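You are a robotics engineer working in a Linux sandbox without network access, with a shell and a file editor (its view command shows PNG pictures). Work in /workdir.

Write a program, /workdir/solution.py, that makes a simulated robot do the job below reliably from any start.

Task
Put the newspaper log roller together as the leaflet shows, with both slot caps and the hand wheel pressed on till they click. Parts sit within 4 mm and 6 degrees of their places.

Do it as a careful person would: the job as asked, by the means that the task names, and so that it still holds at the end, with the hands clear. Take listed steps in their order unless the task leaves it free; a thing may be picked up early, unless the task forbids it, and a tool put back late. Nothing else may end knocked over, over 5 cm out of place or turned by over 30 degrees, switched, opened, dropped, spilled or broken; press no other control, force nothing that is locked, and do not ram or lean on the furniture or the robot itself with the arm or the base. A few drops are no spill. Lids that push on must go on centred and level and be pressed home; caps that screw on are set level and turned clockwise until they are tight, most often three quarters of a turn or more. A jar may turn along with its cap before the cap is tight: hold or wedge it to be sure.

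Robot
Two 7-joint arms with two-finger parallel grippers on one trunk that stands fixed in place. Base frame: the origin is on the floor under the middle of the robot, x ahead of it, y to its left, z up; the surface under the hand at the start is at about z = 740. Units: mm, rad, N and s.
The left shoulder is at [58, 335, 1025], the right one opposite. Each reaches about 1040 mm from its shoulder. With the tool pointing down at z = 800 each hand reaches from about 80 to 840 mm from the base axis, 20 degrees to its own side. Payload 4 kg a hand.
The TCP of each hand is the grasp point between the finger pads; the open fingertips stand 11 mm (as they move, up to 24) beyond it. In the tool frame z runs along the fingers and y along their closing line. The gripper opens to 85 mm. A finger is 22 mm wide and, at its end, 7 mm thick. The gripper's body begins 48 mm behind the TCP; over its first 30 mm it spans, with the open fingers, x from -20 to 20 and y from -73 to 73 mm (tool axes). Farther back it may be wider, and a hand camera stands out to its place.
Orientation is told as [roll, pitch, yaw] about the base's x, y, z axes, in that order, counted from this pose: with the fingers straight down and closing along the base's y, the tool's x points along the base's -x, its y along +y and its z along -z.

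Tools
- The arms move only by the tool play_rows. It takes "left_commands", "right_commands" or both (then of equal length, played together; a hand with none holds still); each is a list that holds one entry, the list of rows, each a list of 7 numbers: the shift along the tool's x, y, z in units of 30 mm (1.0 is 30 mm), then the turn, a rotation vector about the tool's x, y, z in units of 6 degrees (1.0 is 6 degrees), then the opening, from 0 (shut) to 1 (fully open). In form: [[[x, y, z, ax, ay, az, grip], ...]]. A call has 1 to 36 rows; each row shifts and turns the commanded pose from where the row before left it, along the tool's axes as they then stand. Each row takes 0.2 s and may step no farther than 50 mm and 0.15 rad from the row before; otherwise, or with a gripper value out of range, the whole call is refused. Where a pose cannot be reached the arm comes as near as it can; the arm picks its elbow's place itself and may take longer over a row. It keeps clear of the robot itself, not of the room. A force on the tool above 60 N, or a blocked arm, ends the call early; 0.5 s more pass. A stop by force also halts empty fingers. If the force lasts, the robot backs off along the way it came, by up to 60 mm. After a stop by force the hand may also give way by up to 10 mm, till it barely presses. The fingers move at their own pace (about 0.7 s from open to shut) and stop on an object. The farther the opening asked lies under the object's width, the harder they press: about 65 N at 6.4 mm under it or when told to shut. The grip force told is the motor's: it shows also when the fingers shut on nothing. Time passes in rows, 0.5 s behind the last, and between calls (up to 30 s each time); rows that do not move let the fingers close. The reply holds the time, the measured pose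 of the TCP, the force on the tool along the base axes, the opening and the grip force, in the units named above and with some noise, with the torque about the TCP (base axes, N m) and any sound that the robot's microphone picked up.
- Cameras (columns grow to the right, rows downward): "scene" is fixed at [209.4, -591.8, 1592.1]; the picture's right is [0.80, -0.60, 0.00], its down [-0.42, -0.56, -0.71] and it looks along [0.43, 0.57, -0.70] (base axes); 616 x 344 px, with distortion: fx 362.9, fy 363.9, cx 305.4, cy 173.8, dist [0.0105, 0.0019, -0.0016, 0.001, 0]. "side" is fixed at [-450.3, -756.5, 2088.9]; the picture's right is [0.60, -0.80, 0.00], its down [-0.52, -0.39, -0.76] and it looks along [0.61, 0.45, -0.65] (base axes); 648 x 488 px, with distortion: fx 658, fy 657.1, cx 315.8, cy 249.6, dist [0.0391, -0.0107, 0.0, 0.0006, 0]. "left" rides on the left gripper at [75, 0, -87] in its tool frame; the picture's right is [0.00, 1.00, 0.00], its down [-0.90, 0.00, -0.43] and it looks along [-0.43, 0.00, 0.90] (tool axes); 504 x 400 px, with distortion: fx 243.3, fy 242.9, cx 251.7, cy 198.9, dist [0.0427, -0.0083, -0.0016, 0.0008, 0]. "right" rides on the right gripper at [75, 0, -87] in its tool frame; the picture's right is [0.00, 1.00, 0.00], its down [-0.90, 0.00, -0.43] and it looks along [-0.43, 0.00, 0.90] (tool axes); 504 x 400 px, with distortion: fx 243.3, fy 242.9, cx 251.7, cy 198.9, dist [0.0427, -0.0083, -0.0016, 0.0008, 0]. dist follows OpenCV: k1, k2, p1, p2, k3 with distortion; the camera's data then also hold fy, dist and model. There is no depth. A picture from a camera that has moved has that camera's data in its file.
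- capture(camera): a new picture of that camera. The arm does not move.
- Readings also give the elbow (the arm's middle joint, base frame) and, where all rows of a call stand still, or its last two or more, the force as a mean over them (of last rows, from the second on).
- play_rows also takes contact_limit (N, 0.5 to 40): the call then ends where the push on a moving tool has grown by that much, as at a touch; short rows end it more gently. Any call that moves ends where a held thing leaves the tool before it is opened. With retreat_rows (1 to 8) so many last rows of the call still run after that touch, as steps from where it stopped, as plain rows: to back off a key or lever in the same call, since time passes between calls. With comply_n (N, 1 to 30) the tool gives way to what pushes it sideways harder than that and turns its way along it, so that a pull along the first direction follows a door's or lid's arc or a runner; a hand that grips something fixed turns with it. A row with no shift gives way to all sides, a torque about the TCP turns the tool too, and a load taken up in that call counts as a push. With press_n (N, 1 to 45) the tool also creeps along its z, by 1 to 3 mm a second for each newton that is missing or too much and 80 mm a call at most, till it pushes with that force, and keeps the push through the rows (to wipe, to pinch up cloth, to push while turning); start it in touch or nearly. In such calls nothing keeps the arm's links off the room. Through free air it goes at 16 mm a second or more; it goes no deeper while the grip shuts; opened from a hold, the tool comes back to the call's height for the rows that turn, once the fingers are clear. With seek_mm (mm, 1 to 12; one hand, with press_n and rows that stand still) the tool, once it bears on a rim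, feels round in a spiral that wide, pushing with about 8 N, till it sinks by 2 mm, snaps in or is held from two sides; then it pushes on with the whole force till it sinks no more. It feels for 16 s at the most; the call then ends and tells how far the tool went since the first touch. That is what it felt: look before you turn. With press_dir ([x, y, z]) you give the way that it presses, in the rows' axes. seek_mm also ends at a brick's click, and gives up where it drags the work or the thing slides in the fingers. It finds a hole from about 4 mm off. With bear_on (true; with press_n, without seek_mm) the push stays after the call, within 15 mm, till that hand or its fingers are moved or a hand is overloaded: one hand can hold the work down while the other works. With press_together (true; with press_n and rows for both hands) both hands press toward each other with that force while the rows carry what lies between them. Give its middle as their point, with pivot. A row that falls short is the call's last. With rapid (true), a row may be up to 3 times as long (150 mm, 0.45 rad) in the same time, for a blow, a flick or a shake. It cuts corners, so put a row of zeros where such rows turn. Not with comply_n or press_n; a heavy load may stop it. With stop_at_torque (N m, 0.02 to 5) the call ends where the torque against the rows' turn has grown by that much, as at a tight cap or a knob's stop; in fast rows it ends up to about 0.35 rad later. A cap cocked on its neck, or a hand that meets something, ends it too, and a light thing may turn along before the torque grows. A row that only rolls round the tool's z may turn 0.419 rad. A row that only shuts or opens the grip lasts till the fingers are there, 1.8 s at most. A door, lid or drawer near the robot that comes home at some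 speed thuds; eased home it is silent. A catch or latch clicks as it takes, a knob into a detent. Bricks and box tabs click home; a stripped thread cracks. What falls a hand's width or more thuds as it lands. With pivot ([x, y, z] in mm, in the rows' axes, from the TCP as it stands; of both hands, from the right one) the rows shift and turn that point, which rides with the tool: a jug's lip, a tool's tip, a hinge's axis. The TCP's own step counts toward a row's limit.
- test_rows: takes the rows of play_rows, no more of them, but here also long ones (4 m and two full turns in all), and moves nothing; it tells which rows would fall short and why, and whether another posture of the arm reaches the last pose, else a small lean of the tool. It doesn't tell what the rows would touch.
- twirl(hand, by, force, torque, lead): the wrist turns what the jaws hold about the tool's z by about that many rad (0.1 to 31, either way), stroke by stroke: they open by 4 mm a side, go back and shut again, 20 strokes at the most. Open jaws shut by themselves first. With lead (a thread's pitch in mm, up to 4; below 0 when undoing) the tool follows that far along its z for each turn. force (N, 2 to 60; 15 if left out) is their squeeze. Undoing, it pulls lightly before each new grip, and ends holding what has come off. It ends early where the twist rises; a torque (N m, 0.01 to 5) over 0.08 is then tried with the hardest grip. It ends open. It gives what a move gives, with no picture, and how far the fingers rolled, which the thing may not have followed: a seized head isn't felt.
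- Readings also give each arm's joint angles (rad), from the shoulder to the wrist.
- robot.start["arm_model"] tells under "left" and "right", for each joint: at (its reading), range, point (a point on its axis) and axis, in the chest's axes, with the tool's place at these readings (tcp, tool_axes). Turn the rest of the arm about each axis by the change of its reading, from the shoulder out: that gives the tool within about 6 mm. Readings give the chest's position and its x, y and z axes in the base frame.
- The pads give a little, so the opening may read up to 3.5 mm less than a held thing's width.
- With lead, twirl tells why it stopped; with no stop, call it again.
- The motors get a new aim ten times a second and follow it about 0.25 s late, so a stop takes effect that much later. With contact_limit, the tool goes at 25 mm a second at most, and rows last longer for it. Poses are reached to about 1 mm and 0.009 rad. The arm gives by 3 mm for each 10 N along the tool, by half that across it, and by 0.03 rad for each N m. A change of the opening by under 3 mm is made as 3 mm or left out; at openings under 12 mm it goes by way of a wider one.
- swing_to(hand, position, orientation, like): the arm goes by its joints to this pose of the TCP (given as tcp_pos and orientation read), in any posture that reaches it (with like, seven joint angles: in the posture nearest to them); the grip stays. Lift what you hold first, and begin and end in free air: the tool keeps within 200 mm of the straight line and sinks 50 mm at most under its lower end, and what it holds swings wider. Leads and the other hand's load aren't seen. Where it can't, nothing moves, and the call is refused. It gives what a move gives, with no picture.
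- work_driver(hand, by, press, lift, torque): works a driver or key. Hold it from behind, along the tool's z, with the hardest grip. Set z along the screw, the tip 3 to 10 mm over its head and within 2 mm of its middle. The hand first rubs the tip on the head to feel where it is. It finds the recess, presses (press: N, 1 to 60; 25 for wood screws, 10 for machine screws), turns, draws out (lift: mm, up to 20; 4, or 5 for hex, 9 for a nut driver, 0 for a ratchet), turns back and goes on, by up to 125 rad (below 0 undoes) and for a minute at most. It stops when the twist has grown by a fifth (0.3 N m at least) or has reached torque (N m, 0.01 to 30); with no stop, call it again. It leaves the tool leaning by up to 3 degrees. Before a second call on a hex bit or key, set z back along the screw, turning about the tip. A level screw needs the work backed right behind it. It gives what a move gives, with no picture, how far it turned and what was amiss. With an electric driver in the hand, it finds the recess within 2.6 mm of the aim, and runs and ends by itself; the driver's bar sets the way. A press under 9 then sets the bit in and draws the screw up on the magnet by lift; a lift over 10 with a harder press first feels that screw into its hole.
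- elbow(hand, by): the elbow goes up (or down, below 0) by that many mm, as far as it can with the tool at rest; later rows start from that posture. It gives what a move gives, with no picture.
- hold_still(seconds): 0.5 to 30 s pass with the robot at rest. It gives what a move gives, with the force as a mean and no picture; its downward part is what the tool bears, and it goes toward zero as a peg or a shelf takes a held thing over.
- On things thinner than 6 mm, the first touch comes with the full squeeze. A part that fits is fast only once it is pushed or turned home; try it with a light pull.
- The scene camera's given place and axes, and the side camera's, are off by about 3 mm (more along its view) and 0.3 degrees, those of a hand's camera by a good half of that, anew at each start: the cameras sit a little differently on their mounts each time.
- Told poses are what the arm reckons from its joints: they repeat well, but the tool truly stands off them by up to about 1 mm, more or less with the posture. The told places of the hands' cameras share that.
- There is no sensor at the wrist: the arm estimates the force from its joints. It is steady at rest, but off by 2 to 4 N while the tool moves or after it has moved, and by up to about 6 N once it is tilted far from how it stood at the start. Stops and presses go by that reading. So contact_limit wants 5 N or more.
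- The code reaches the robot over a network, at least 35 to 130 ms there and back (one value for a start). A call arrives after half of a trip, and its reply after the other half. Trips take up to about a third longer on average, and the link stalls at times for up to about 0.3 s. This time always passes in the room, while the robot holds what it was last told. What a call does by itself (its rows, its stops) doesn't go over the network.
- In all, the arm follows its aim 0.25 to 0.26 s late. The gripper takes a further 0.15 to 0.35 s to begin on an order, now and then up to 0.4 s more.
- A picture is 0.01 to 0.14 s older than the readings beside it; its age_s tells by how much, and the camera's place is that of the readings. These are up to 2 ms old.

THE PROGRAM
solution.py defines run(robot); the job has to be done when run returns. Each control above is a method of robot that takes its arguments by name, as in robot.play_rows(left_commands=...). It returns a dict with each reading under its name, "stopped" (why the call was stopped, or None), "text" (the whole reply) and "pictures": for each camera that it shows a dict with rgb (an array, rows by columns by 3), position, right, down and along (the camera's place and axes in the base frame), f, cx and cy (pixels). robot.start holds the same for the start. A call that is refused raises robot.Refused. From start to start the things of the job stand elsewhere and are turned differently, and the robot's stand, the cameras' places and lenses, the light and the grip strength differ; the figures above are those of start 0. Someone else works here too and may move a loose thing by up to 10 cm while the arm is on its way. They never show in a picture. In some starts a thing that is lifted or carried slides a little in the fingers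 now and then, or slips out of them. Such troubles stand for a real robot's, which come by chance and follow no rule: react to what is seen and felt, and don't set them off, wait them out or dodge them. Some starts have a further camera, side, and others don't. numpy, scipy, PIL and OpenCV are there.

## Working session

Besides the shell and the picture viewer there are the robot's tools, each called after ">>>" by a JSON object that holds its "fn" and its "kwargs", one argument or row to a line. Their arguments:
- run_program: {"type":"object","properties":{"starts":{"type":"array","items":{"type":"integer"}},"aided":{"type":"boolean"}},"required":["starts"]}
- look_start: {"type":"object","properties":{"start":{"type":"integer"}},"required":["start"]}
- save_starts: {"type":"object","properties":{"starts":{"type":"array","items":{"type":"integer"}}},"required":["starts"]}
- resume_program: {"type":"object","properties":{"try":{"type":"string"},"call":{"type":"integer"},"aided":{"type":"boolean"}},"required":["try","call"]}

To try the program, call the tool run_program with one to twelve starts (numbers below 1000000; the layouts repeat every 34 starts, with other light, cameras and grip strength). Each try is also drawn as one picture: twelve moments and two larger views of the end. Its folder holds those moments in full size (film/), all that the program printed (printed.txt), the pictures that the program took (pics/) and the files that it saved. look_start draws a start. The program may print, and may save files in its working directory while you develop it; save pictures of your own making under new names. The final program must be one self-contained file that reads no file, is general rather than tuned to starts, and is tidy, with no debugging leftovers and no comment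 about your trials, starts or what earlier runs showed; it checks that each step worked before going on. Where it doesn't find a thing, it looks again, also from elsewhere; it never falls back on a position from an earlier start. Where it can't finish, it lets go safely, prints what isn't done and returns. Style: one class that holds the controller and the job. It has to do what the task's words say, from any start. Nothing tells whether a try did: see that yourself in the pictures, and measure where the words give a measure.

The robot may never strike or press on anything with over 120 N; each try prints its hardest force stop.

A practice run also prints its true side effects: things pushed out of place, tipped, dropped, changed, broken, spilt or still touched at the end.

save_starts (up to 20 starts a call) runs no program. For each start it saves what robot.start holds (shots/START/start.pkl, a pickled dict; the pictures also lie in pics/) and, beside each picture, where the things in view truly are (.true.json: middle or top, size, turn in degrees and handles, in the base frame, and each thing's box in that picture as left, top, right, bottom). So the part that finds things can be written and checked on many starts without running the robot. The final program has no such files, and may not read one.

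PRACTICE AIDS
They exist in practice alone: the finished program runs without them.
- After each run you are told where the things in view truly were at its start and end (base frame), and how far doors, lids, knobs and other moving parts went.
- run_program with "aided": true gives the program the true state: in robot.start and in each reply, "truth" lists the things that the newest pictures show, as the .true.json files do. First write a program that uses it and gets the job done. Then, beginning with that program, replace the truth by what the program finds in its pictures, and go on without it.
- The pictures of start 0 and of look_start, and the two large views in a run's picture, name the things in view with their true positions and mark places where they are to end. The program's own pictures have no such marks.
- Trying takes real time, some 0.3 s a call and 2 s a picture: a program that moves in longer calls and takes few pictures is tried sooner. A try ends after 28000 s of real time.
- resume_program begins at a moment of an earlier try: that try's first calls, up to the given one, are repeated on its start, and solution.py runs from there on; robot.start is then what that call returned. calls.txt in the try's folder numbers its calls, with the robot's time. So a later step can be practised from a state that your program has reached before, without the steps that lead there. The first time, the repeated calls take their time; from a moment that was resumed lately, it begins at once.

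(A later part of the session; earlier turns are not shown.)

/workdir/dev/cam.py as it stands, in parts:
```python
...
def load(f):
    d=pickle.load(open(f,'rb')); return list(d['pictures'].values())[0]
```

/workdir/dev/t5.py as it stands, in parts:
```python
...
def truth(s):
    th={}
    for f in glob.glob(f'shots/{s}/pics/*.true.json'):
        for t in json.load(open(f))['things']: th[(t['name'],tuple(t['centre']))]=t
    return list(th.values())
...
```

View /workdir/view/a.png

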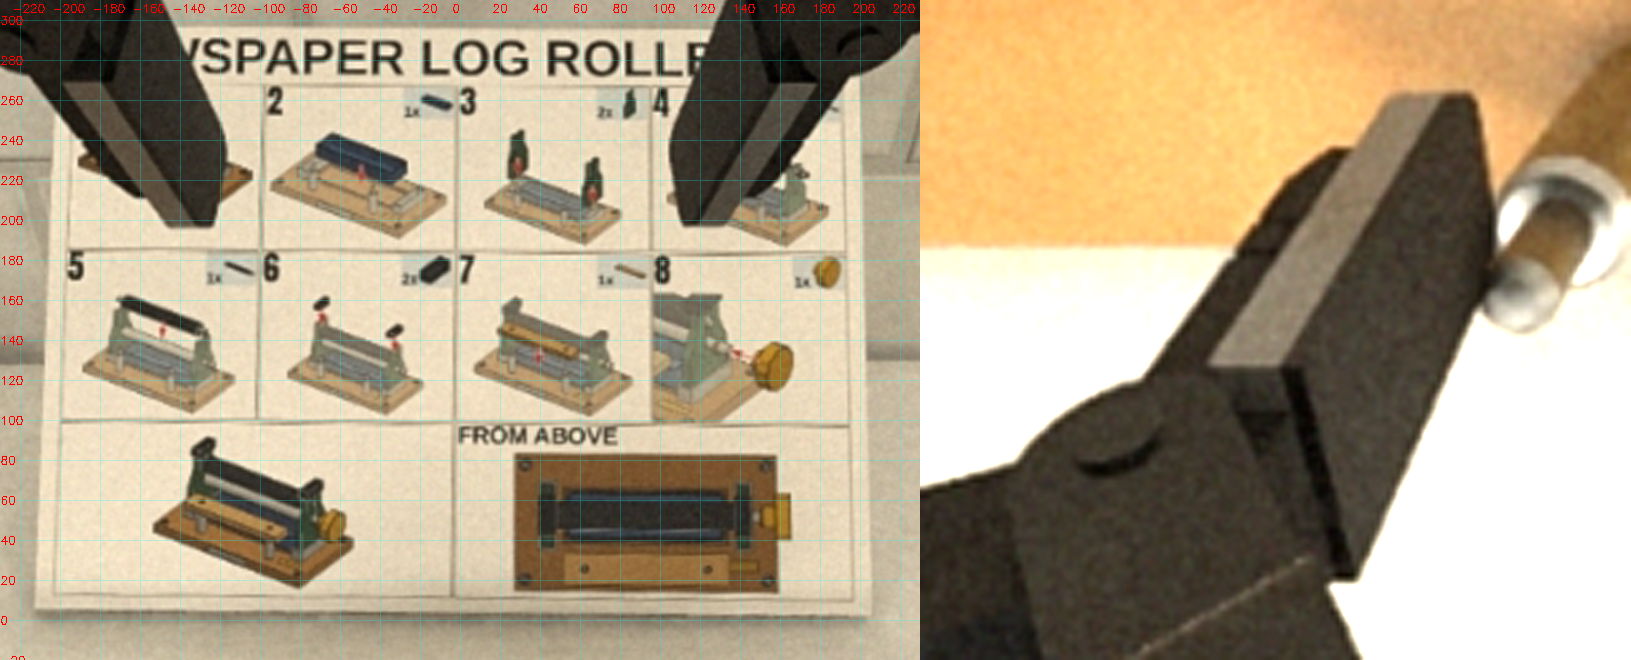

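```bash
cd /workdir; ls; ls dev runs; cat dev/geo.py
```

```text
dev
pics
runs
shots
solution.py
start0
view
dev:
cam.py
d1.py
d2.py
d3.py
dims.py
e1.py
e2.py
e3.py
e4.py
geo.py
leaf.py
lib0.py
lib1.py
mont.py
summ.py
t1.py
t2.py
t3.py
t4.py
t5.py
t6.py
t7.py
t8.py

runs:
002_start1
004_start30
005_start30
006_start30
007_start30
008_start30
import numpy as np, cv2
from types import SimpleNamespace as Data
from scipy.spatial import ConvexHull
from scipy.spatial.transform import Rotation

def pose(shift=(0, 0, 0), turn=(0, 0, 0)):
    T = np.eye(4); T[:3, :3] = Rotation.from_rotvec(turn).as_matrix(); T[:3, 3] = shift
    return T
def flat(x, y, z, yaw): return pose((x, y, z), (0, 0, yaw))
def carry(T, P): return np.asarray(P, float) @ T[:3, :3].T + T[:3, 3]
def inv(T): return np.linalg.inv(T)
def box(xs, ys, zs): return np.array([(x, y, z) for x in xs for y in ys for z in zs], float)
def rod(axis, centre, radius, ends, n=24):
    a = np.arange(n) * 2 * np.pi / n
    r = radius / np.cos(np.pi / n) ** 0.5
    ring = np.c_[centre[0] + r * np.cos(a), centre[1] + r * np.sin(a)]
    return np.vstack([np.insert(ring, axis, e, axis=1) for e in ends])
def planes_of(points):
    eq = ConvexHull(points).equations
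    return eq[np.unique(eq.round(5), axis=0, return_index=True)[1]]
def model(solids, holes=(), step=3.0):
    planes = [planes_of(s) for s in solids]
    rows = []
    for i, s in enumerate(list(solids) + list(holes)):
        hull = ConvexHull(s)
        for f, near in enumerate(hull.neighbors):
            for k, g in enumerate(near):
                n1, n2 = hull.equations[f, :3], hull.equations[g, :3]
                if g < f or n1 @ n2 > 0.99999: continue
                a, b = s[np.delete(hull.simplices[f], k)]
                L = np.linalg.norm(b - a); m = max(1, int(L / step))
                for u in (np.arange(m) + 0.5) / m:
                    rows.append([*(a + u * (b - a)), *((b - a) / L), *n1, *n2, i, min(1, L / m / step)])
    r = np.array(rows)
    keep = np.ones(len(r), bool)
    for i, pl in enumerate(planes):
        keep &= ((r[:, :3] @ pl[:, :3].T + pl[:, 3]).max(1) > 0.01) | (r[:, 12] == i) | (r[:, 12] >= len(solids))
    r = r[keep]
    return Data(solids=solids, planes=planes, p=r[:, :3], t=r[:, 3:6], n1=r[:, 6:9], n2=r[:, 9:12], piece=r[:, 12].astype(int), w=r[:, 13],
                smooth=(r[:, 6:9] * r[:, 9:12]).sum(1) > 0.85)
def hidden(planes, P, eye, grow):
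    out = np.zeros(len(P), bool)
    for pl in planes:
        a = P @ pl[:, :3].T + pl[:, 3] - grow
        b = pl[:, :3] @ eye + pl[:, 3] - grow
        with np.errstate(divide='ignore', invalid='ignore'):
            t = a / (a - b)
        t0 = np.where(a > 0, np.where(b > 0, 2, t), 0).max(1)
        t1 = np.where((a <= 0) & (b > 0), t, 1).min(1)
        out |= t0 < t1
    return out
def view_of(pic):
    T = np.eye(4); T[:3] = np.c_[pic['right'], pic['down'], pic['along'], pic['position']]
    u, _, vt = np.linalg.svd(T[:3, :3]); T[:3, :3] = u @ vt
    img = cv2.GaussianBlur(pic['rgb'].astype(np.float32), (0, 0), 0.6)
    return Data(T=T, img=img, rgb=pic['rgb'], f=np.array([pic['f'], pic.get('fy', pic['f'])]), c=np.array([pic['cx'], pic['cy']]),
                dist=np.array(pic.get('dist', np.zeros(5)), float), block=[])
def project(v, P, T=None):
    q = carry(inv(v.T if T is None else T), P)
    z = np.maximum(q[..., 2], 1e-3)
    x, y = np.clip(q[..., 0] / z, -1.6, 1.6), np.clip(q[..., 1] / z, -1.6, 1.6)
    k1, k2, p1, p2, k3 = v.dist; r2 = x * x + y * y; g = 1 + r2 * (k1 + r2 * (k2 + r2 * k3))
    return np.stack([x * g + 2 * p1 * x * y + p2 * (r2 + 2 * x * x), y * g + p1 * (r2 + 2 * y * y) + 2 * p2 * x * y], -1) * v.f + v.c
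def sample(img, uv):
    sh = uv.shape[:-1]; m = uv.reshape(-1, 2).astype(np.float32)
    pad = -len(m) % 512
    m = np.vstack([m, np.zeros((pad, 2), np.float32)]).reshape(-1, 512, 2)
    out = cv2.remap(img, m, None, cv2.INTER_LINEAR, borderMode=cv2.BORDER_REPLICATE)
    return out.reshape(-1, *img.shape[2:])[:m.size // 2 - pad].reshape(*sh, *img.shape[2:])
def visible(v, m, T, others=()):
    eye = carry(inv(T), v.T[:3, 3]); d = eye - m.p
    f1, f2 = (m.n1 * d).sum(1) > 0, (m.n2 * d).sum(1) > 0
    uv = project(v, carry(T, m.p)); h, w = v.img.shape[:2]
    ok = np.where(m.smooth, f1 ^ f2, f1 | f2) & (uv > 3).all(1) & (uv < [w - 4, h - 4]).all(1)
    i = np.flatnonzero(ok)
    i = i[~hidden(m.planes, m.p[i], eye, -0.02)]
    for pl, To, grow in list(others) + v.block:
        back = inv(To)
        i = i[~hidden(pl, carry(back @ T, m.p[i]), carry(back, v.T[:3, 3]), grow)]
    return i
def normals(v, P, D):
    uv = project(v, P); t = project(v, P + 0.2 * D) - uv
    t /= np.linalg.norm(t, axis=1, keepdims=True) + 1e-9
    return uv, t, t[:, ::-1] * [1, -1]
def find_edges(v, uv, t, n, reach):
    s = np.arange(-reach - 1, reach + 1.01, 0.5)
    at = uv[:, None, None] + s[None, :, None, None] * n[:, None, None] + np.array([-1.2, 0, 1.2])[None, None, :, None] * t[:, None, None]
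    prof = sample(v.img, at).mean(2)
    g = np.linalg.norm(prof[:, 2:] - prof[:, :-2], axis=2); s = s[1:-1]
    peak = (g[:, 1:-1] >= g[:, :-2]) & (g[:, 1:-1] > g[:, 2:])
    score = np.where(peak, np.minimum(g[:, 1:-1], 25) * np.exp(-0.5 * (s[1:-1] / (0.6 * reach)) ** 2), 0)
    k = score.argmax(1) + 1; r = np.arange(len(k))
    a, b, c = g[r, k - 1], g[r, k], g[r, k + 1]
    off = s[k] + 0.25 * (a - c) / np.minimum(a - 2 * b + c, -1e-6)
    good = score.max(1) > 0
    return np.where(good, off, 0), np.where(good, b, 0)
def draw(v, items, s=3, gain=1.2):
    im = np.clip(cv2.resize(v.rgb[..., ::-1], None, fx=s, fy=s, interpolation=cv2.INTER_CUBIC) * gain, 0, 255).astype(np.uint8)
    for m, T, *o in items:
        i = visible(v, m, T, o[0] if o else ())
        for u in project(v, carry(T, m.p[i])):
            cv2.circle(im, tuple(np.round(((u + .5) * s - .5) * 16).astype(int)), 14, (0, 0, 255), -1, cv2.LINE_AA, 4)
    return im
```

```bash
cd /workdir; cat dev/lib1.py; cat dev/dims.py; cat dev/cam.py; cat dev/mont.py; cat dev/t5.py
```

```text
import pickle
DOWN=np.diag([-1.,1,-1])
SH={'left':np.array([58,335,1025.]),'right':np.array([58,-335,1025.])}
def hand_pose(p,yaw,lean=(0,0)):
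    T=pose(p); T[:3,:3]=Rotation.from_rotvec([*lean,0]).as_matrix()@Rotation.from_rotvec([0,0,yaw]).as_matrix()@DOWN; return T
def split(h,T,near=0.):
    z=T[:3,2]; ax=np.cross([0,0,-1.],z); s=np.linalg.norm(ax); lean=ax/(s+1e-12)*np.arctan2(s,-z[2])
    M=Rotation.from_rotvec(-lean).as_matrix()@T[:3,:3]@DOWN; yaw=np.arctan2(M[1,0],M[0,0])
    d=T[:3,3]-309.5*z-SH[h]; mid=np.arctan2(d[1],d[0])+np.pi+near
    return np.r_[T[:3,3],mid+(yaw-mid+np.pi)%(2*np.pi)-np.pi,lean[:2]]
class B:
    def __init__(s,robot): s.r=robot; s.st=robot.start; s.grip={'left':1.,'right':1.}
    def T(s,h):
        T=pose(s.st[h+'_tcp_pos']); T[:3,:3]=Rotation.from_euler('xyz',s.st[h+'_orientation']).as_matrix()@DOWN; return T
    def move(s,h,goals,step=45,ang=.14,quiet=False,**kw):
        if not isinstance(goals,list): goals=[goals]
        A=s.T(h); a=split(h,A,s.st[h+'_joint angles'][6]*(1 if h=='right' else -1)); rows=[]
        for G in goals:
            b=split(h,G); n=max(1,int(np.ceil(max(np.linalg.norm((b-a)[:3])/step,(abs(b[3]-a[3])+np.linalg.norm((b-a)[4:]))/ang))))
            for k in range(1,n+1):
                c=a+(b-a)*k/n; N=hand_pose(c[:3],c[3],c[4:]); D=inv(A)@N; A=N
                rows.append([*map(float,D[:3,3]/30),*map(float,Rotation.from_matrix(D[:3,:3]).as_rotvec()/np.radians(6)),s.grip[h]])
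            a=b
        rows.append([0.]*6+[s.grip[h]])
        for i in range(0,len(rows),36):
            s.st=s.r.play_rows(**{h+'_commands':[rows[i:i+36]]},**kw)
            if s.st['stopped']: print('STOP',s.st['stopped']); break
        E=inv(G)@s.T(h)
        if not quiet: print('move',h,G[:3,3].round(0),'err',E[:3,3].round(1),np.degrees(Rotation.from_matrix(E[:3,:3]).as_rotvec()).round(1),'F',s.st[h+'_wrist_force'],'q',np.round(s.st[h+'_joint angles'],2))
    def jaws(s,h,w):
        s.grip[h]=w/85; s.st=s.r.play_rows(**{h+'_commands':[[[0.]*6+[s.grip[h]]]*2]}); print('jaws',w,s.st[h+'_grip_width'],s.st[h+'_grip_force'])
    def cap(s,c,name):
        r=s.r.capture(camera=c); r['st']={k:v for k,v in s.st.items() if k!='pictures'}
        pickle.dump(r,open(f'{name}.pkl','wb')); return r
    def aim(s,tgt,dist,yaw,tilt):
        T=flat(0,0,0,np.radians(yaw))@hand_pose((0,0,0),0,(0,-np.radians(tilt)))
        d=T[:3,:3]@[-np.sin(np.radians(14)),0,np.cos(np.radians(14))]
        T[:3,3]=np.array(tgt)-d*dist-T[:3,:3]@[75,0,-87]; return T
    def over(s,h,G,z):
        A=s.T(h); A[2,3]=max(z,A[2,3]); U=G.copy(); U[2,3]=max(z,G[2,3]); s.move(h,[A,U,G])
    def look(s,h,name,tgt,dist,yaw,tilt,z=950):
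        s.over(h,s.aim(tgt,dist,yaw,tilt),z); s.cap(h,name)
# fit dimensions of parametric models over several views
from geo import *
from cam import load
def fit_dims(build,par,free,views,T0,camfree=True,iters=(4,3,2,2,1.5,1.5,1.5),posefree=(0,1,5),pv=0.3,others=(),verbose=True):
    par=dict(par); T=T0.copy(); base=[v.T.copy() for v in views]
    groups=sorted(set(v.hand for v in views))
    nv=len(views); cam={g:np.zeros(6) for g in groups}; own=np.zeros((nv,3))
    def camT(k,c,o): return pose(o)@base[k]@pose(c[:3],c[3:]*0.01)
    for reach in iters:
        sol,hol=build(par); m=model(sol,hol,2.0); allp=list(sol)+list(hol)
        # how each sample moves with the dims: interpolate via the edge's two end points
        def moved(name):
            p2=dict(par); p2[name]+=0.01; s2,h2=build(p2); s2=list(s2)+list(h2); out=np.zeros_like(m.p)
            for k,(s,t) in enumerate(zip(allp,s2)):
                j=np.flatnonzero(m.piece==k)
                if not len(j) or np.allclose(s,t,atol=1e-7,rtol=0): continue
                d=s[None]-m.p[j,None]; al=(d*m.t[j,None]).sum(2); perp=np.linalg.norm(d-al[...,None]*m.t[j,None],axis=2)
                a=np.where((perp<1e-5)&(al<0),al,-1e9).argmax(1); b=np.where((perp<1e-5)&(al>0),al,1e9).argmin(1); r=np.arange(len(j))
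                u=(-al[r,a]/(al[r,b]-al[r,a]))[:,None]; out[j]=((t-s)[a]*(1-u)+(t-s)[b]*u)/0.01
            return out
        D=[moved(f) for f in free]
        n0=len(free)+len(posefree); N=n0+6*len(groups)+3*nv
        H=np.zeros((N,N)); g=np.zeros(N); rs=[]
        for k,v in enumerate(views):
            v.T=camT(k,cam[v.hand],own[k]); i=visible(v,m,T,others)
            if not len(i): continue
            P=carry(T,m.p[i]); uv,t,n=normals(v,P,m.t[i]@T[:3,:3].T); off,st=find_edges(v,uv,t,n,reach)
            w=m.w[i]*np.clip((st-3)/12,0,1)/(1+(off/(0.3*reach))**2)**2
            J=np.zeros((len(i),N)); f=lambda P,Tc=None:((project(v,P,Tc)-uv)*n).sum(1)/0.01
            for a,d in enumerate(D): J[:,a]=f(carry(T,m.p[i]+0.01*d[i]))
            for a,ax in enumerate(posefree):
                e=np.eye(6)[ax]*0.01; J[:,len(free)+a]=f(carry(T@pose(e[:3],e[3:]*0.01),m.p[i]))
            o=n0+6*groups.index(v.hand)
            for a in range(6): J[:,o+a]=f(P,camT(k,cam[v.hand]+np.eye(6)[a]*0.01,own[k]))
            o=n0+6*len(groups)+3*k
            for a in range(3): J[:,o+a]=f(P,camT(k,cam[v.hand],own[k]+np.eye(3)[a]*0.01))
            H+=J.T@(J*w[:,None]); g+=J.T@(w*off); rs.append(np.sqrt((w*off**2).sum()/w.sum()))
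        x=np.r_[np.zeros(n0),np.concatenate([cam[h] for h in groups]),own.ravel()]
        sig=np.r_[np.full(n0,3.),np.tile([1.5,1.5,1.5,.2,.2,.2] if camfree else [1e-3]*6,len(groups)),np.full(3*nv,pv)]
        d=np.linalg.solve(H+np.diag(1/sig**2),g-x/sig**2)
        for a,f in enumerate(free): par[f]+=d[a]
        e=np.zeros(6); e[list(posefree)]=d[len(free):n0]; T=T@pose(e[:3],e[3:]*0.01)
        for a,h in enumerate(groups): cam[h]+=d[n0+6*a:n0+6*a+6]
        own+=d[n0+6*len(groups):].reshape(-1,3)
    for k,v in enumerate(views): v.T=camT(k,cam[v.hand],own[k])
    if verbose:
        print({k:round(float(par[k]),2) for k in free}); print('pose',T[:3,3].round(2),np.degrees(Rotation.from_matrix(T[:3,:3]).as_euler('xyz')).round(2),'cam',{h:c.round(2) for h,c in cam.items()},'rms',np.round(rs,2)); print('own',own.round(1).tolist())
    return par,T,cam
GRIP=[planes_of(np.vstack([box((-13,13),(s*41,s*53),(14,)),box((-20,20),(s*41,s*80),(-30,)),box((-22,22),(0,s*80),(-60,))])) for s in (1,-1)]
def V(run,name,cal=None):
    import pickle
    d=pickle.load(open(f'{run}/{name}.pkl','rb')); h=list(d['pictures'])[0]; v=view_of(d['pictures'][h]); v.hand=h
    st=d['st']; T=np.eye(4); T[:3,:3]=Rotation.from_euler('xyz',st[h+'_orientation']).as_matrix()@np.diag([-1.,1,-1]); T[:3,3]=st[h+'_tcp_pos']
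    v.tool=T; v.block=[(GRIP,T,1.0)]; v.st=st
    if cal is not None: c=np.array(cal[h]); v.T=v.T@pose(c[:3],c[3:]*0.01)
    return v
def frame(xo,yo,xi,yi,zs,c=(0,0)):
    x,y=c
    return [box((x-xo,x+xo),(y+s*yi,y+s*yo),zs) for s in (1,-1)]+[box((x+s*xi,x+s*xo),(y-yi,y+yi),zs) for s in (1,-1)]
import pickle, numpy as np, cv2
def proj(c,P):
    d=np.asarray(P,float)-c['position']; x=d@c['right']; y=d@c['down']; z=d@c['along']
    x=x/z;y=y/z; k1,k2,p1,p2,k3=c['dist']; r2=x*x+y*y; f=1+k1*r2+k2*r2*r2
    xd=x*f+2*p1*x*y+p2*(r2+2*x*x); yd=y*f+p1*(r2+2*y*y)+2*p2*x*y
    return np.stack([xd*c['f']+c['cx'],yd*c['fy']+c['cy']],-1)
def ray(c,uv):
    K=np.array([[c['f'],0,c['cx']],[0,c['fy'],c['cy']],[0,0,1]])
    n=cv2.undistortPoints(np.array(uv,float).reshape(-1,1,2),K,np.array(c['dist'],float)).reshape(-1,2)
    d=n[:,:1]*c['right']+n[:,1:]*c['down']+c['along']
    return d/np.linalg.norm(d,axis=1,keepdims=True)
def onz(c,uv,z):
    d=ray(c,uv); return c['position']+d*((z-c['position'][2])/d[:,2:])
def plane_view(c,o,ex,ey,xr,yr,s):
    "image of plane; columns along ex, rows along -ey; s px per mm"
    X,Y=np.meshgrid(np.arange(xr[0],xr[1],1/s),np.arange(yr[1],yr[0],-1/s))
    P=np.asarray(o,float)+X[...,None]*np.asarray(ex,float)+Y[...,None]*np.asarray(ey,float)
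    uv=proj(c,P).astype(np.float32)
    return cv2.remap(c['rgb'][...,::-1].copy(),uv[...,0],uv[...,1],cv2.INTER_CUBIC)
def grid(im,xr,yr,s,st=10,gain=1.3):
    im=np.clip(im.astype(float)*gain,0,255).astype(np.uint8); o=im.copy()
    for x in range(int(np.ceil(xr[0]/st))*st,int(xr[1]),st):
        u=int(round((x-xr[0])*s)); cv2.line(o,(u,0),(u,im.shape[0]),(255,255,0),1)
    for y in range(int(np.ceil(yr[0]/st))*st,int(yr[1]),st):
        v=int(round((yr[1]-y)*s)); cv2.line(o,(0,v),(im.shape[1],v),(255,255,0),1)
    im=cv2.addWeighted(im,.75,o,.25,0)
    for x in range(int(np.ceil(xr[0]/st))*st,int(xr[1]),st):
        if st*s>=30 or x%(2*st)==0: cv2.putText(im,str(x),(int((x-xr[0])*s)-8,12),0,.38,(0,0,255),1)
    for y in range(int(np.ceil(yr[0]/st))*st,int(yr[1]),st):
        cv2.putText(im,str(y),(0,int((yr[1]-y)*s)+4),0,.38,(0,0,255),1)
    return im
def load(f):
    d=pickle.load(open(f,'rb')); return list(d['pictures'].values())[0]
import sys
from cam import *
def mont(run,names,out='view/a.png',cols=2,s=1.6,crop=(0,300),gain=1.3):
    ims=[]
    for n in names:
        c=load(f'{run}/{n}.pkl'); im=c['rgb'][crop[0]:crop[1],:,::-1][::-1,::-1]
        im=np.clip(cv2.resize(im,None,fx=s,fy=s,interpolation=cv2.INTER_CUBIC)*gain,0,255).astype(np.uint8)
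        cv2.putText(im,n,(5,15),0,.5,(0,0,255),1); ims.append(im)
    while len(ims)%cols: ims.append(ims[0]*0)
    cv2.imwrite(out,np.vstack([np.hstack(ims[i:i+cols]) for i in range(0,len(ims),cols)]))
if __name__=='__main__': mont(sys.argv[1],sys.argv[3:],sys.argv[2])
import pickle, json, glob, numpy as np
def truth(s):
    th={}
    for f in glob.glob(f'shots/{s}/pics/*.true.json'):
        for t in json.load(open(f))['things']: th[(t['name'],tuple(t['centre']))]=t
    return list(th.values())
if __name__=='__main__':
  for s in range(34):
    out=[]
    for t in truth(s):
        if 'rest' in t['name'] or 'holder' in t['name'] or 'leaf' in t['name']: continue
        sh=np.array([58,-335 if t['name'][:4] in('hand','pres','wind') else 335]); d=np.array(t['centre'][:2])-sh
        long=t['yaw']+(0 if t['name'][:4] in('wate','feed') else 90)
        rel=(long-np.degrees(np.arctan2(d[1],d[0]))+90)%180-90
        if np.hypot(*d)>700: out.append(f"{t['name'].split()[1]} {np.hypot(*d):.0f} ({rel:.0f})")
    d=pickle.load(open(f'shots/{s}/start.pkl','rb'))
    print(s,out, d['left_joint angles'][6], d['right_joint angles'][6])
```

View /workdir/start0/pics/000_scene.png

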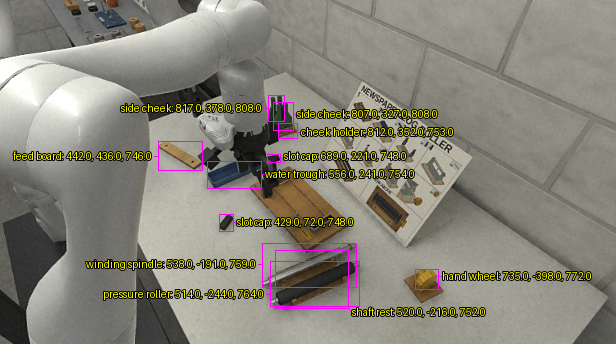

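```bash
cd /workdir; ls runs/006_start30 runs/007_start30 runs/008_start30 view; cat shots/0/pics/000_scene.true.json | head -c 2500; echo; python3 - <<'E'
import pickle
d=pickle.load(open('shots/0/start.pkl','rb'))
print({k:(v if k not in('pictures','text','arm_model') else type(v)) for k,v in d.items()})
print(d['arm_model'])
print({k:list(v) for k,v in d['pictures'].items()})
E
```

```text
runs/006_start30:
base_front.pkl
base_right.pkl
base_top3.pkl
board_top.pkl
calls.txt
cap_side.pkl
cap_top.pkl
ch_front.pkl
ch_top.pkl
film
film.png
peg_front.pkl
pics
printed.txt
sh_end.pkl
sh_top.pkl
sh_top_near.pkl
solution.py
tr_side.pkl
tr_top.pkl
wh_back.pkl
wh_front.pkl

runs/007_start30:
b1.pkl
b2.pkl
b3.pkl
b4.pkl
b5.pkl
b6.pkl
calls.txt
cap_held.pkl
cap_held2.pkl
cap_pre.pkl
cap_under.pkl
cap_under2.pkl
ch_side.pkl
ch_side2.pkl
ch_side3.pkl
ch_top.pkl
film
film.png
g_front0.pkl
g_front19.pkl
g_front36.pkl
g_front55.pkl
g_front85.pkl
g_own0.pkl
g_own19.pkl
g_own36.pkl
g_own55.pkl
g_own85.pkl
g_side0.pkl
g_side85.pkl
pics
printed.txt
sh_far.pkl
sh_far2.pkl
sh_near.pkl
solution.py
wh_back.pkl
wh_hub.pkl
wh_top.pkl
wh_top2.pkl

runs/008_start30:
calls.txt
film
film.png
pics
printed.txt
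solution.py

view:
a.png
b.png
leaf0.png
leaf1.png
leaf2.png
leaf3.png
leaf4.png
leaf5.png
leaf6.png
{"time_s": 0.0, "things": [{"name": "side cheek", "centre": [817.0, 378.0, 808.0], "size": [12.0, 70.0, 120.0], "yaw": -101.0, "tilt": 0, "foot_top_z": [748.0, 868.0], "box": [268, 95, 284, 121]}, {"name": "side cheek", "centre": [807.0, 327.0, 808.0], "size": [12.0, 70.0, 120.0], "yaw": -101.0, "tilt": 0, "foot_top_z": [748.0, 868.0], "box": [273, 102, 293, 130]}, {"name": "water trough", "centre": [556.0, 241.0, 754.0], "size": [181.0, 55.0, 28.0], "yaw": -3.0, "tilt": 0, "foot_top_z": [740.0, 768.0], "box": [207, 161, 261, 188]}, {"name": "feed board", "centre": [442.0, 436.0, 746.0], "size": [190.0, 36.0, 12.0], "yaw": -74.0, "tilt": 0, "foot_top_z": [740.0, 752.0], "box": [158, 141, 202, 170]}, {"name": "winding spindle", "centre": [538.0, -191.0, 759.0], "size": [22.0, 22.0, 270.0], "yaw": -101.0, "tilt": 90, "foot_top_z": [746.0, 772.0], "box": [262, 243, 356, 287]}, {"name": "pressure roller", "centre": [514.0, -244.0, 764.0], "size": [32.0, 32.0, 244.0], "yaw": -101.0, "tilt": 90, "foot_top_z": [745.0, 782.0], "box": [270, 261, 359, 306]}, {"name": "slot cap", "centre": [689.0, 221.0, 748.0], "size": [19.0, 47.0, 16.0], "yaw": 75.0, "tilt": 0, "foot_top_z": [740.0, 756.0], "box": [267, 154, 280, 162]}, {"name": "slot cap", "centre": [429.0, 72.0, 748.0], "size": [19.0, 47.0, 16.0], "yaw": -61.0, "tilt": 0, "foot_top_z": [740.0, 756.0], "box": [219, 214, 233, 231]}, {"name": "hand wheel", "centre": [735.0, -398.0, 772.0], "size": [53.0, 53.0, 32.0], "yaw": -11.0, "tilt": 90, "foot_top_z": [743.0, 802.0], "box": [415, 269, 438, 289]}, {"name": "shaft rest", "centre": [520.0, -216.0, 752.0], "size": [100.0, 160.0, 25.0], "yaw": -101.0, "tilt": 0, "foot_top_z": [740.0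, 765.0], "box": [275, 250, 348, 308]}, {"name": "cheek holder", "centre": [812.0, 352.0, 753.0], "size": [90.0, 96.0, 26.0], "yaw": -101.0, "tilt": 0, "foot_top_z": [740.0, 766.0], "box": [278, 123, 297, 138]}]}
{'stopped': None, 'text': <class 'str'>, 't': 0.0, 'left_tcp_pos': [471.0, 272.1, 1026.5], 'left_orientation': [0.0, -0.002, -0.002], 'left_wrist_force': [0.0, 0.0, 0.0], 'left_torque': [0.0, 0.0, 0.0], 'left_grip_width': 85.1, 'left_grip_force': 0.0, 'left_joint angles': [-0.375, 0.36, -0.717, 1.58, 0.243, 1.293, 2.766], 'left_elbow': [191.0, 388.8, 1420.0], 'right_tcp_pos': [444.5, -117.9, 1068.5], 'right_orientation': [0.0, 0.0, 0.0], 'right_wrist_force': [0.0, 0.0, 0.0], 'right_torque': [0.0, 0.0, 0.0], 'right_grip_width': 85.1, 'right_grip_force': 0.1, 'right_joint angles': [0.182, 0.349, -0.466, 1.4, 0.155, 1.429, 2.496], 'right_elbow': [200.0, -311.0, 1421.1], 'chest position': [0.1, -0.0, 1024.6], 'chest axes': [[1.0, 0.0, 0.0], [0.0, 1.0, 0.0], [0.0, 0.0, 1.0]], 'pictures': <class 'dict'>, 'arm_model': <class 'dict'>}
{'left': {'at': [-0.37525, 0.35901, -0.71681, 1.57935, 0.24347, 1.29364, 2.76582], 'range': [[-3.05433, 3.05433], [-2.19911, 2.19911], [-3.05433, 3.05433], [0.03491, 2.53073], [-3.05433, 3.05433], [-2.04204, 2.04204], [-3.05433, 3.05433]], 'point': [[60.0, 330.0, -128.4], [58.0, 335.0, 0.0], [124.5, 368.0, 197.0], [191.4, 389.2, 395.4], [376.0, 309.6, 340.0], [470.7, 272.0, 311.1], [470.8, 272.0, 143.6]], 'axis': [[0.0, 0.0, -1.0], [-0.3666, 0.9304, 0.0], [0.3269, 0.1288, 0.9362], [0.2959, 0.9269, -0.2308], [0.8947, -0.3536, -0.2729], [0.3678, 0.9299, 0.0011], [0.0011, 0.0008, -1.0]], 'slides': [False, False, False, False, False, False, False], 'tcp': [470.9, 272.1, 1.6], 'tool_axes': [[-1.0, 0.0009, -0.0011], [0.0009, 1.0, 0.0008], [0.0011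, 0.0008, -1.0]]}, 'right': {'at': [0.18117, 0.34837, -0.46618, 1.40045, 0.15516, 1.42942, 2.49669], 'range': [[-3.05433, 3.05433], [-2.19911, 2.19911], [-3.05433, 3.05433], [0.03491, 2.53073], [-3.05433, 3.05433], [-2.04204, 2.04204], [-3.05433, 3.05433]], 'point': [[60.0, -330.0, -128.4], [61.0, -335.3, 0.0], [132.7, -328.6, 197.7], [199.7, -310.6, 396.5], [360.9, -181.4, 368.0], [444.6, -118.2, 353.1], [444.4, -118.0, 185.6]], 'axis': [[0.0, 0.0, 1.0], [-0.1802, 0.9836, 0.0], [-0.3357, -0.0615, -0.94], [-0.5766, 0.8025, 0.1534], [-0.791, -0.5953, 0.1411], [-0.6012, 0.7991, 0.0005], [0.0004, -0.0003, 1.0]], 'slides': [False, False, False, False, False, False, False], 'tcp': [444.4, -117.9, 43.6], 'tool_axes': [[-1.0, -0.0001, 0.0004], [-0.0001, 1.0, 0.0003], [-0.0004, 0.0003, -1.0]]}}
{'scene': ['position', 'right', 'down', 'along', 'f', 'cx', 'cy', 'fy', 'dist', 'model', 'age_s', 'rgb'], 'right': ['position', 'right', 'down', 'along', 'f', 'cx', 'cy', 'fy', 'dist', 'model', 'age_s', 'rgb'], 'left': ['position', 'right', 'down', 'along', 'f', 'cx', 'cy', 'fy', 'dist', 'model', 'age_s', 'rgb'], 'side': ['position', 'right', 'down', 'along', 'f', 'cx', 'cy', 'fy', 'dist', 'model', 'age_s', 'rgb']}
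```

```bash
cd /workdir; cat > dev/u1.py <<'E'
import sys; sys.path.insert(0,'dev')
from t5 import truth
import numpy as np, cv2, pickle
ims=[]
for s in range(34):
    im=np.full((260,340,3),255,np.uint8)
    P=lambda x,y:(int(170-y/4),int(260-(x-50)/4))
    for t in truth(s):
        c=t['centre']; sz=t['size']; a=np.radians(t['yaw']); R=np.array([[np.cos(a),-np.sin(a)],[np.sin(a),np.cos(a)]])
        pts=[P(*(R@[sx*sz[0]/2,sy*sz[1]/2]+c[:2])) for sx,sy in((1,1),(1,-1),(-1,-1),(-1,1))]
        col={'wate':(200,80,0),'feed':(0,160,200),'side':(0,120,0),'slot':(0,0,0),'hand':(0,200,255),'wind':(150,150,150),'pres':(60,60,60)}.get(t['name'][:4],(180,100,220))
        cv2.polylines(im,[np.array(pts)],True,col,1)
    for y in(335,-335): cv2.circle(im,P(58,y),int(733/4),(220,220,220),1)
    cv2.putText(im,str(s),(5,15),0,.5,(0,0,255),1); ims.append(im)
while len(ims)%6: ims.append(ims[0]*0)
cv2.imwrite('view/a.png',np.vstack([np.hstack(ims[i:i+6]) for i in range(0,36,6)]))
for t in truth(0): print(t)
E
python3 dev/u1.py
```

```text
{'name': 'side cheek', 'centre': [817.0, 378.0, 808.0], 'size': [12.0, 70.0, 120.0], 'yaw': -101.0, 'tilt': 0, 'foot_top_z': [748.0, 868.0], 'box': [298, 299, 326, 374]}
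{'name': 'side cheek', 'centre': [807.0, 327.0, 808.0], 'size': [12.0, 70.0, 120.0], 'yaw': -101.0, 'tilt': 0, 'foot_top_z': [748.0, 868.0], 'box': [273, 295, 294, 364]}
{'name': 'water trough', 'centre': [556.0, 241.0, 754.0], 'size': [181.0, 55.0, 28.0], 'yaw': -3.0, 'tilt': 0, 'foot_top_z': [740.0, 768.0], 'box': [214, 132, 253, 244]}
{'name': 'feed board', 'centre': [442.0, 436.0, 746.0], 'size': [190.0, 36.0, 12.0], 'yaw': -74.0, 'tilt': 0, 'foot_top_z': [740.0, 752.0], 'box': [298, 79, 446, 148]}
{'name': 'winding spindle', 'centre': [538.0, -191.0, 759.0], 'size': [22.0, 22.0, 270.0], 'yaw': -101.0, 'tilt': 90, 'foot_top_z': [746.0, 772.0]}
{'name': 'pressure roller', 'centre': [514.0, -244.0, 764.0], 'size': [32.0, 32.0, 244.0], 'yaw': -101.0, 'tilt': 90, 'foot_top_z': [745.0, 782.0]}
{'name': 'slot cap', 'centre': [689.0, 221.0, 748.0], 'size': [19.0, 47.0, 16.0], 'yaw': 75.0, 'tilt': 0, 'foot_top_z': [740.0, 756.0], 'box': [218, 243, 233, 269]}
{'name': 'slot cap', 'centre': [429.0, 72.0, 748.0], 'size': [19.0, 47.0, 16.0], 'yaw': -61.0, 'tilt': 0, 'foot_top_z': [740.0, 756.0], 'box': [87, 86, 127, 126]}
{'name': 'hand wheel', 'centre': [735.0, -398.0, 772.0], 'size': [53.0, 53.0, 32.0], 'yaw': -11.0, 'tilt': 90, 'foot_top_z': [743.0, 802.0]}
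{'name': 'shaft rest', 'centre': [520.0, -216.0, 752.0], 'size': [100.0, 160.0, 25.0], 'yaw': -101.0, 'tilt': 0, 'foot_top_z': [740.0, 765.0]}
{'name': 'cheek holder', 'centre': [812.0, 352.0, 753.0], 'size': [90.0, 96.0, 26.0], 'yaw': -101.0, 'tilt': 0, 'foot_top_z': [740.0, 766.0], 'box': [265, 281, 320, 327]}
```

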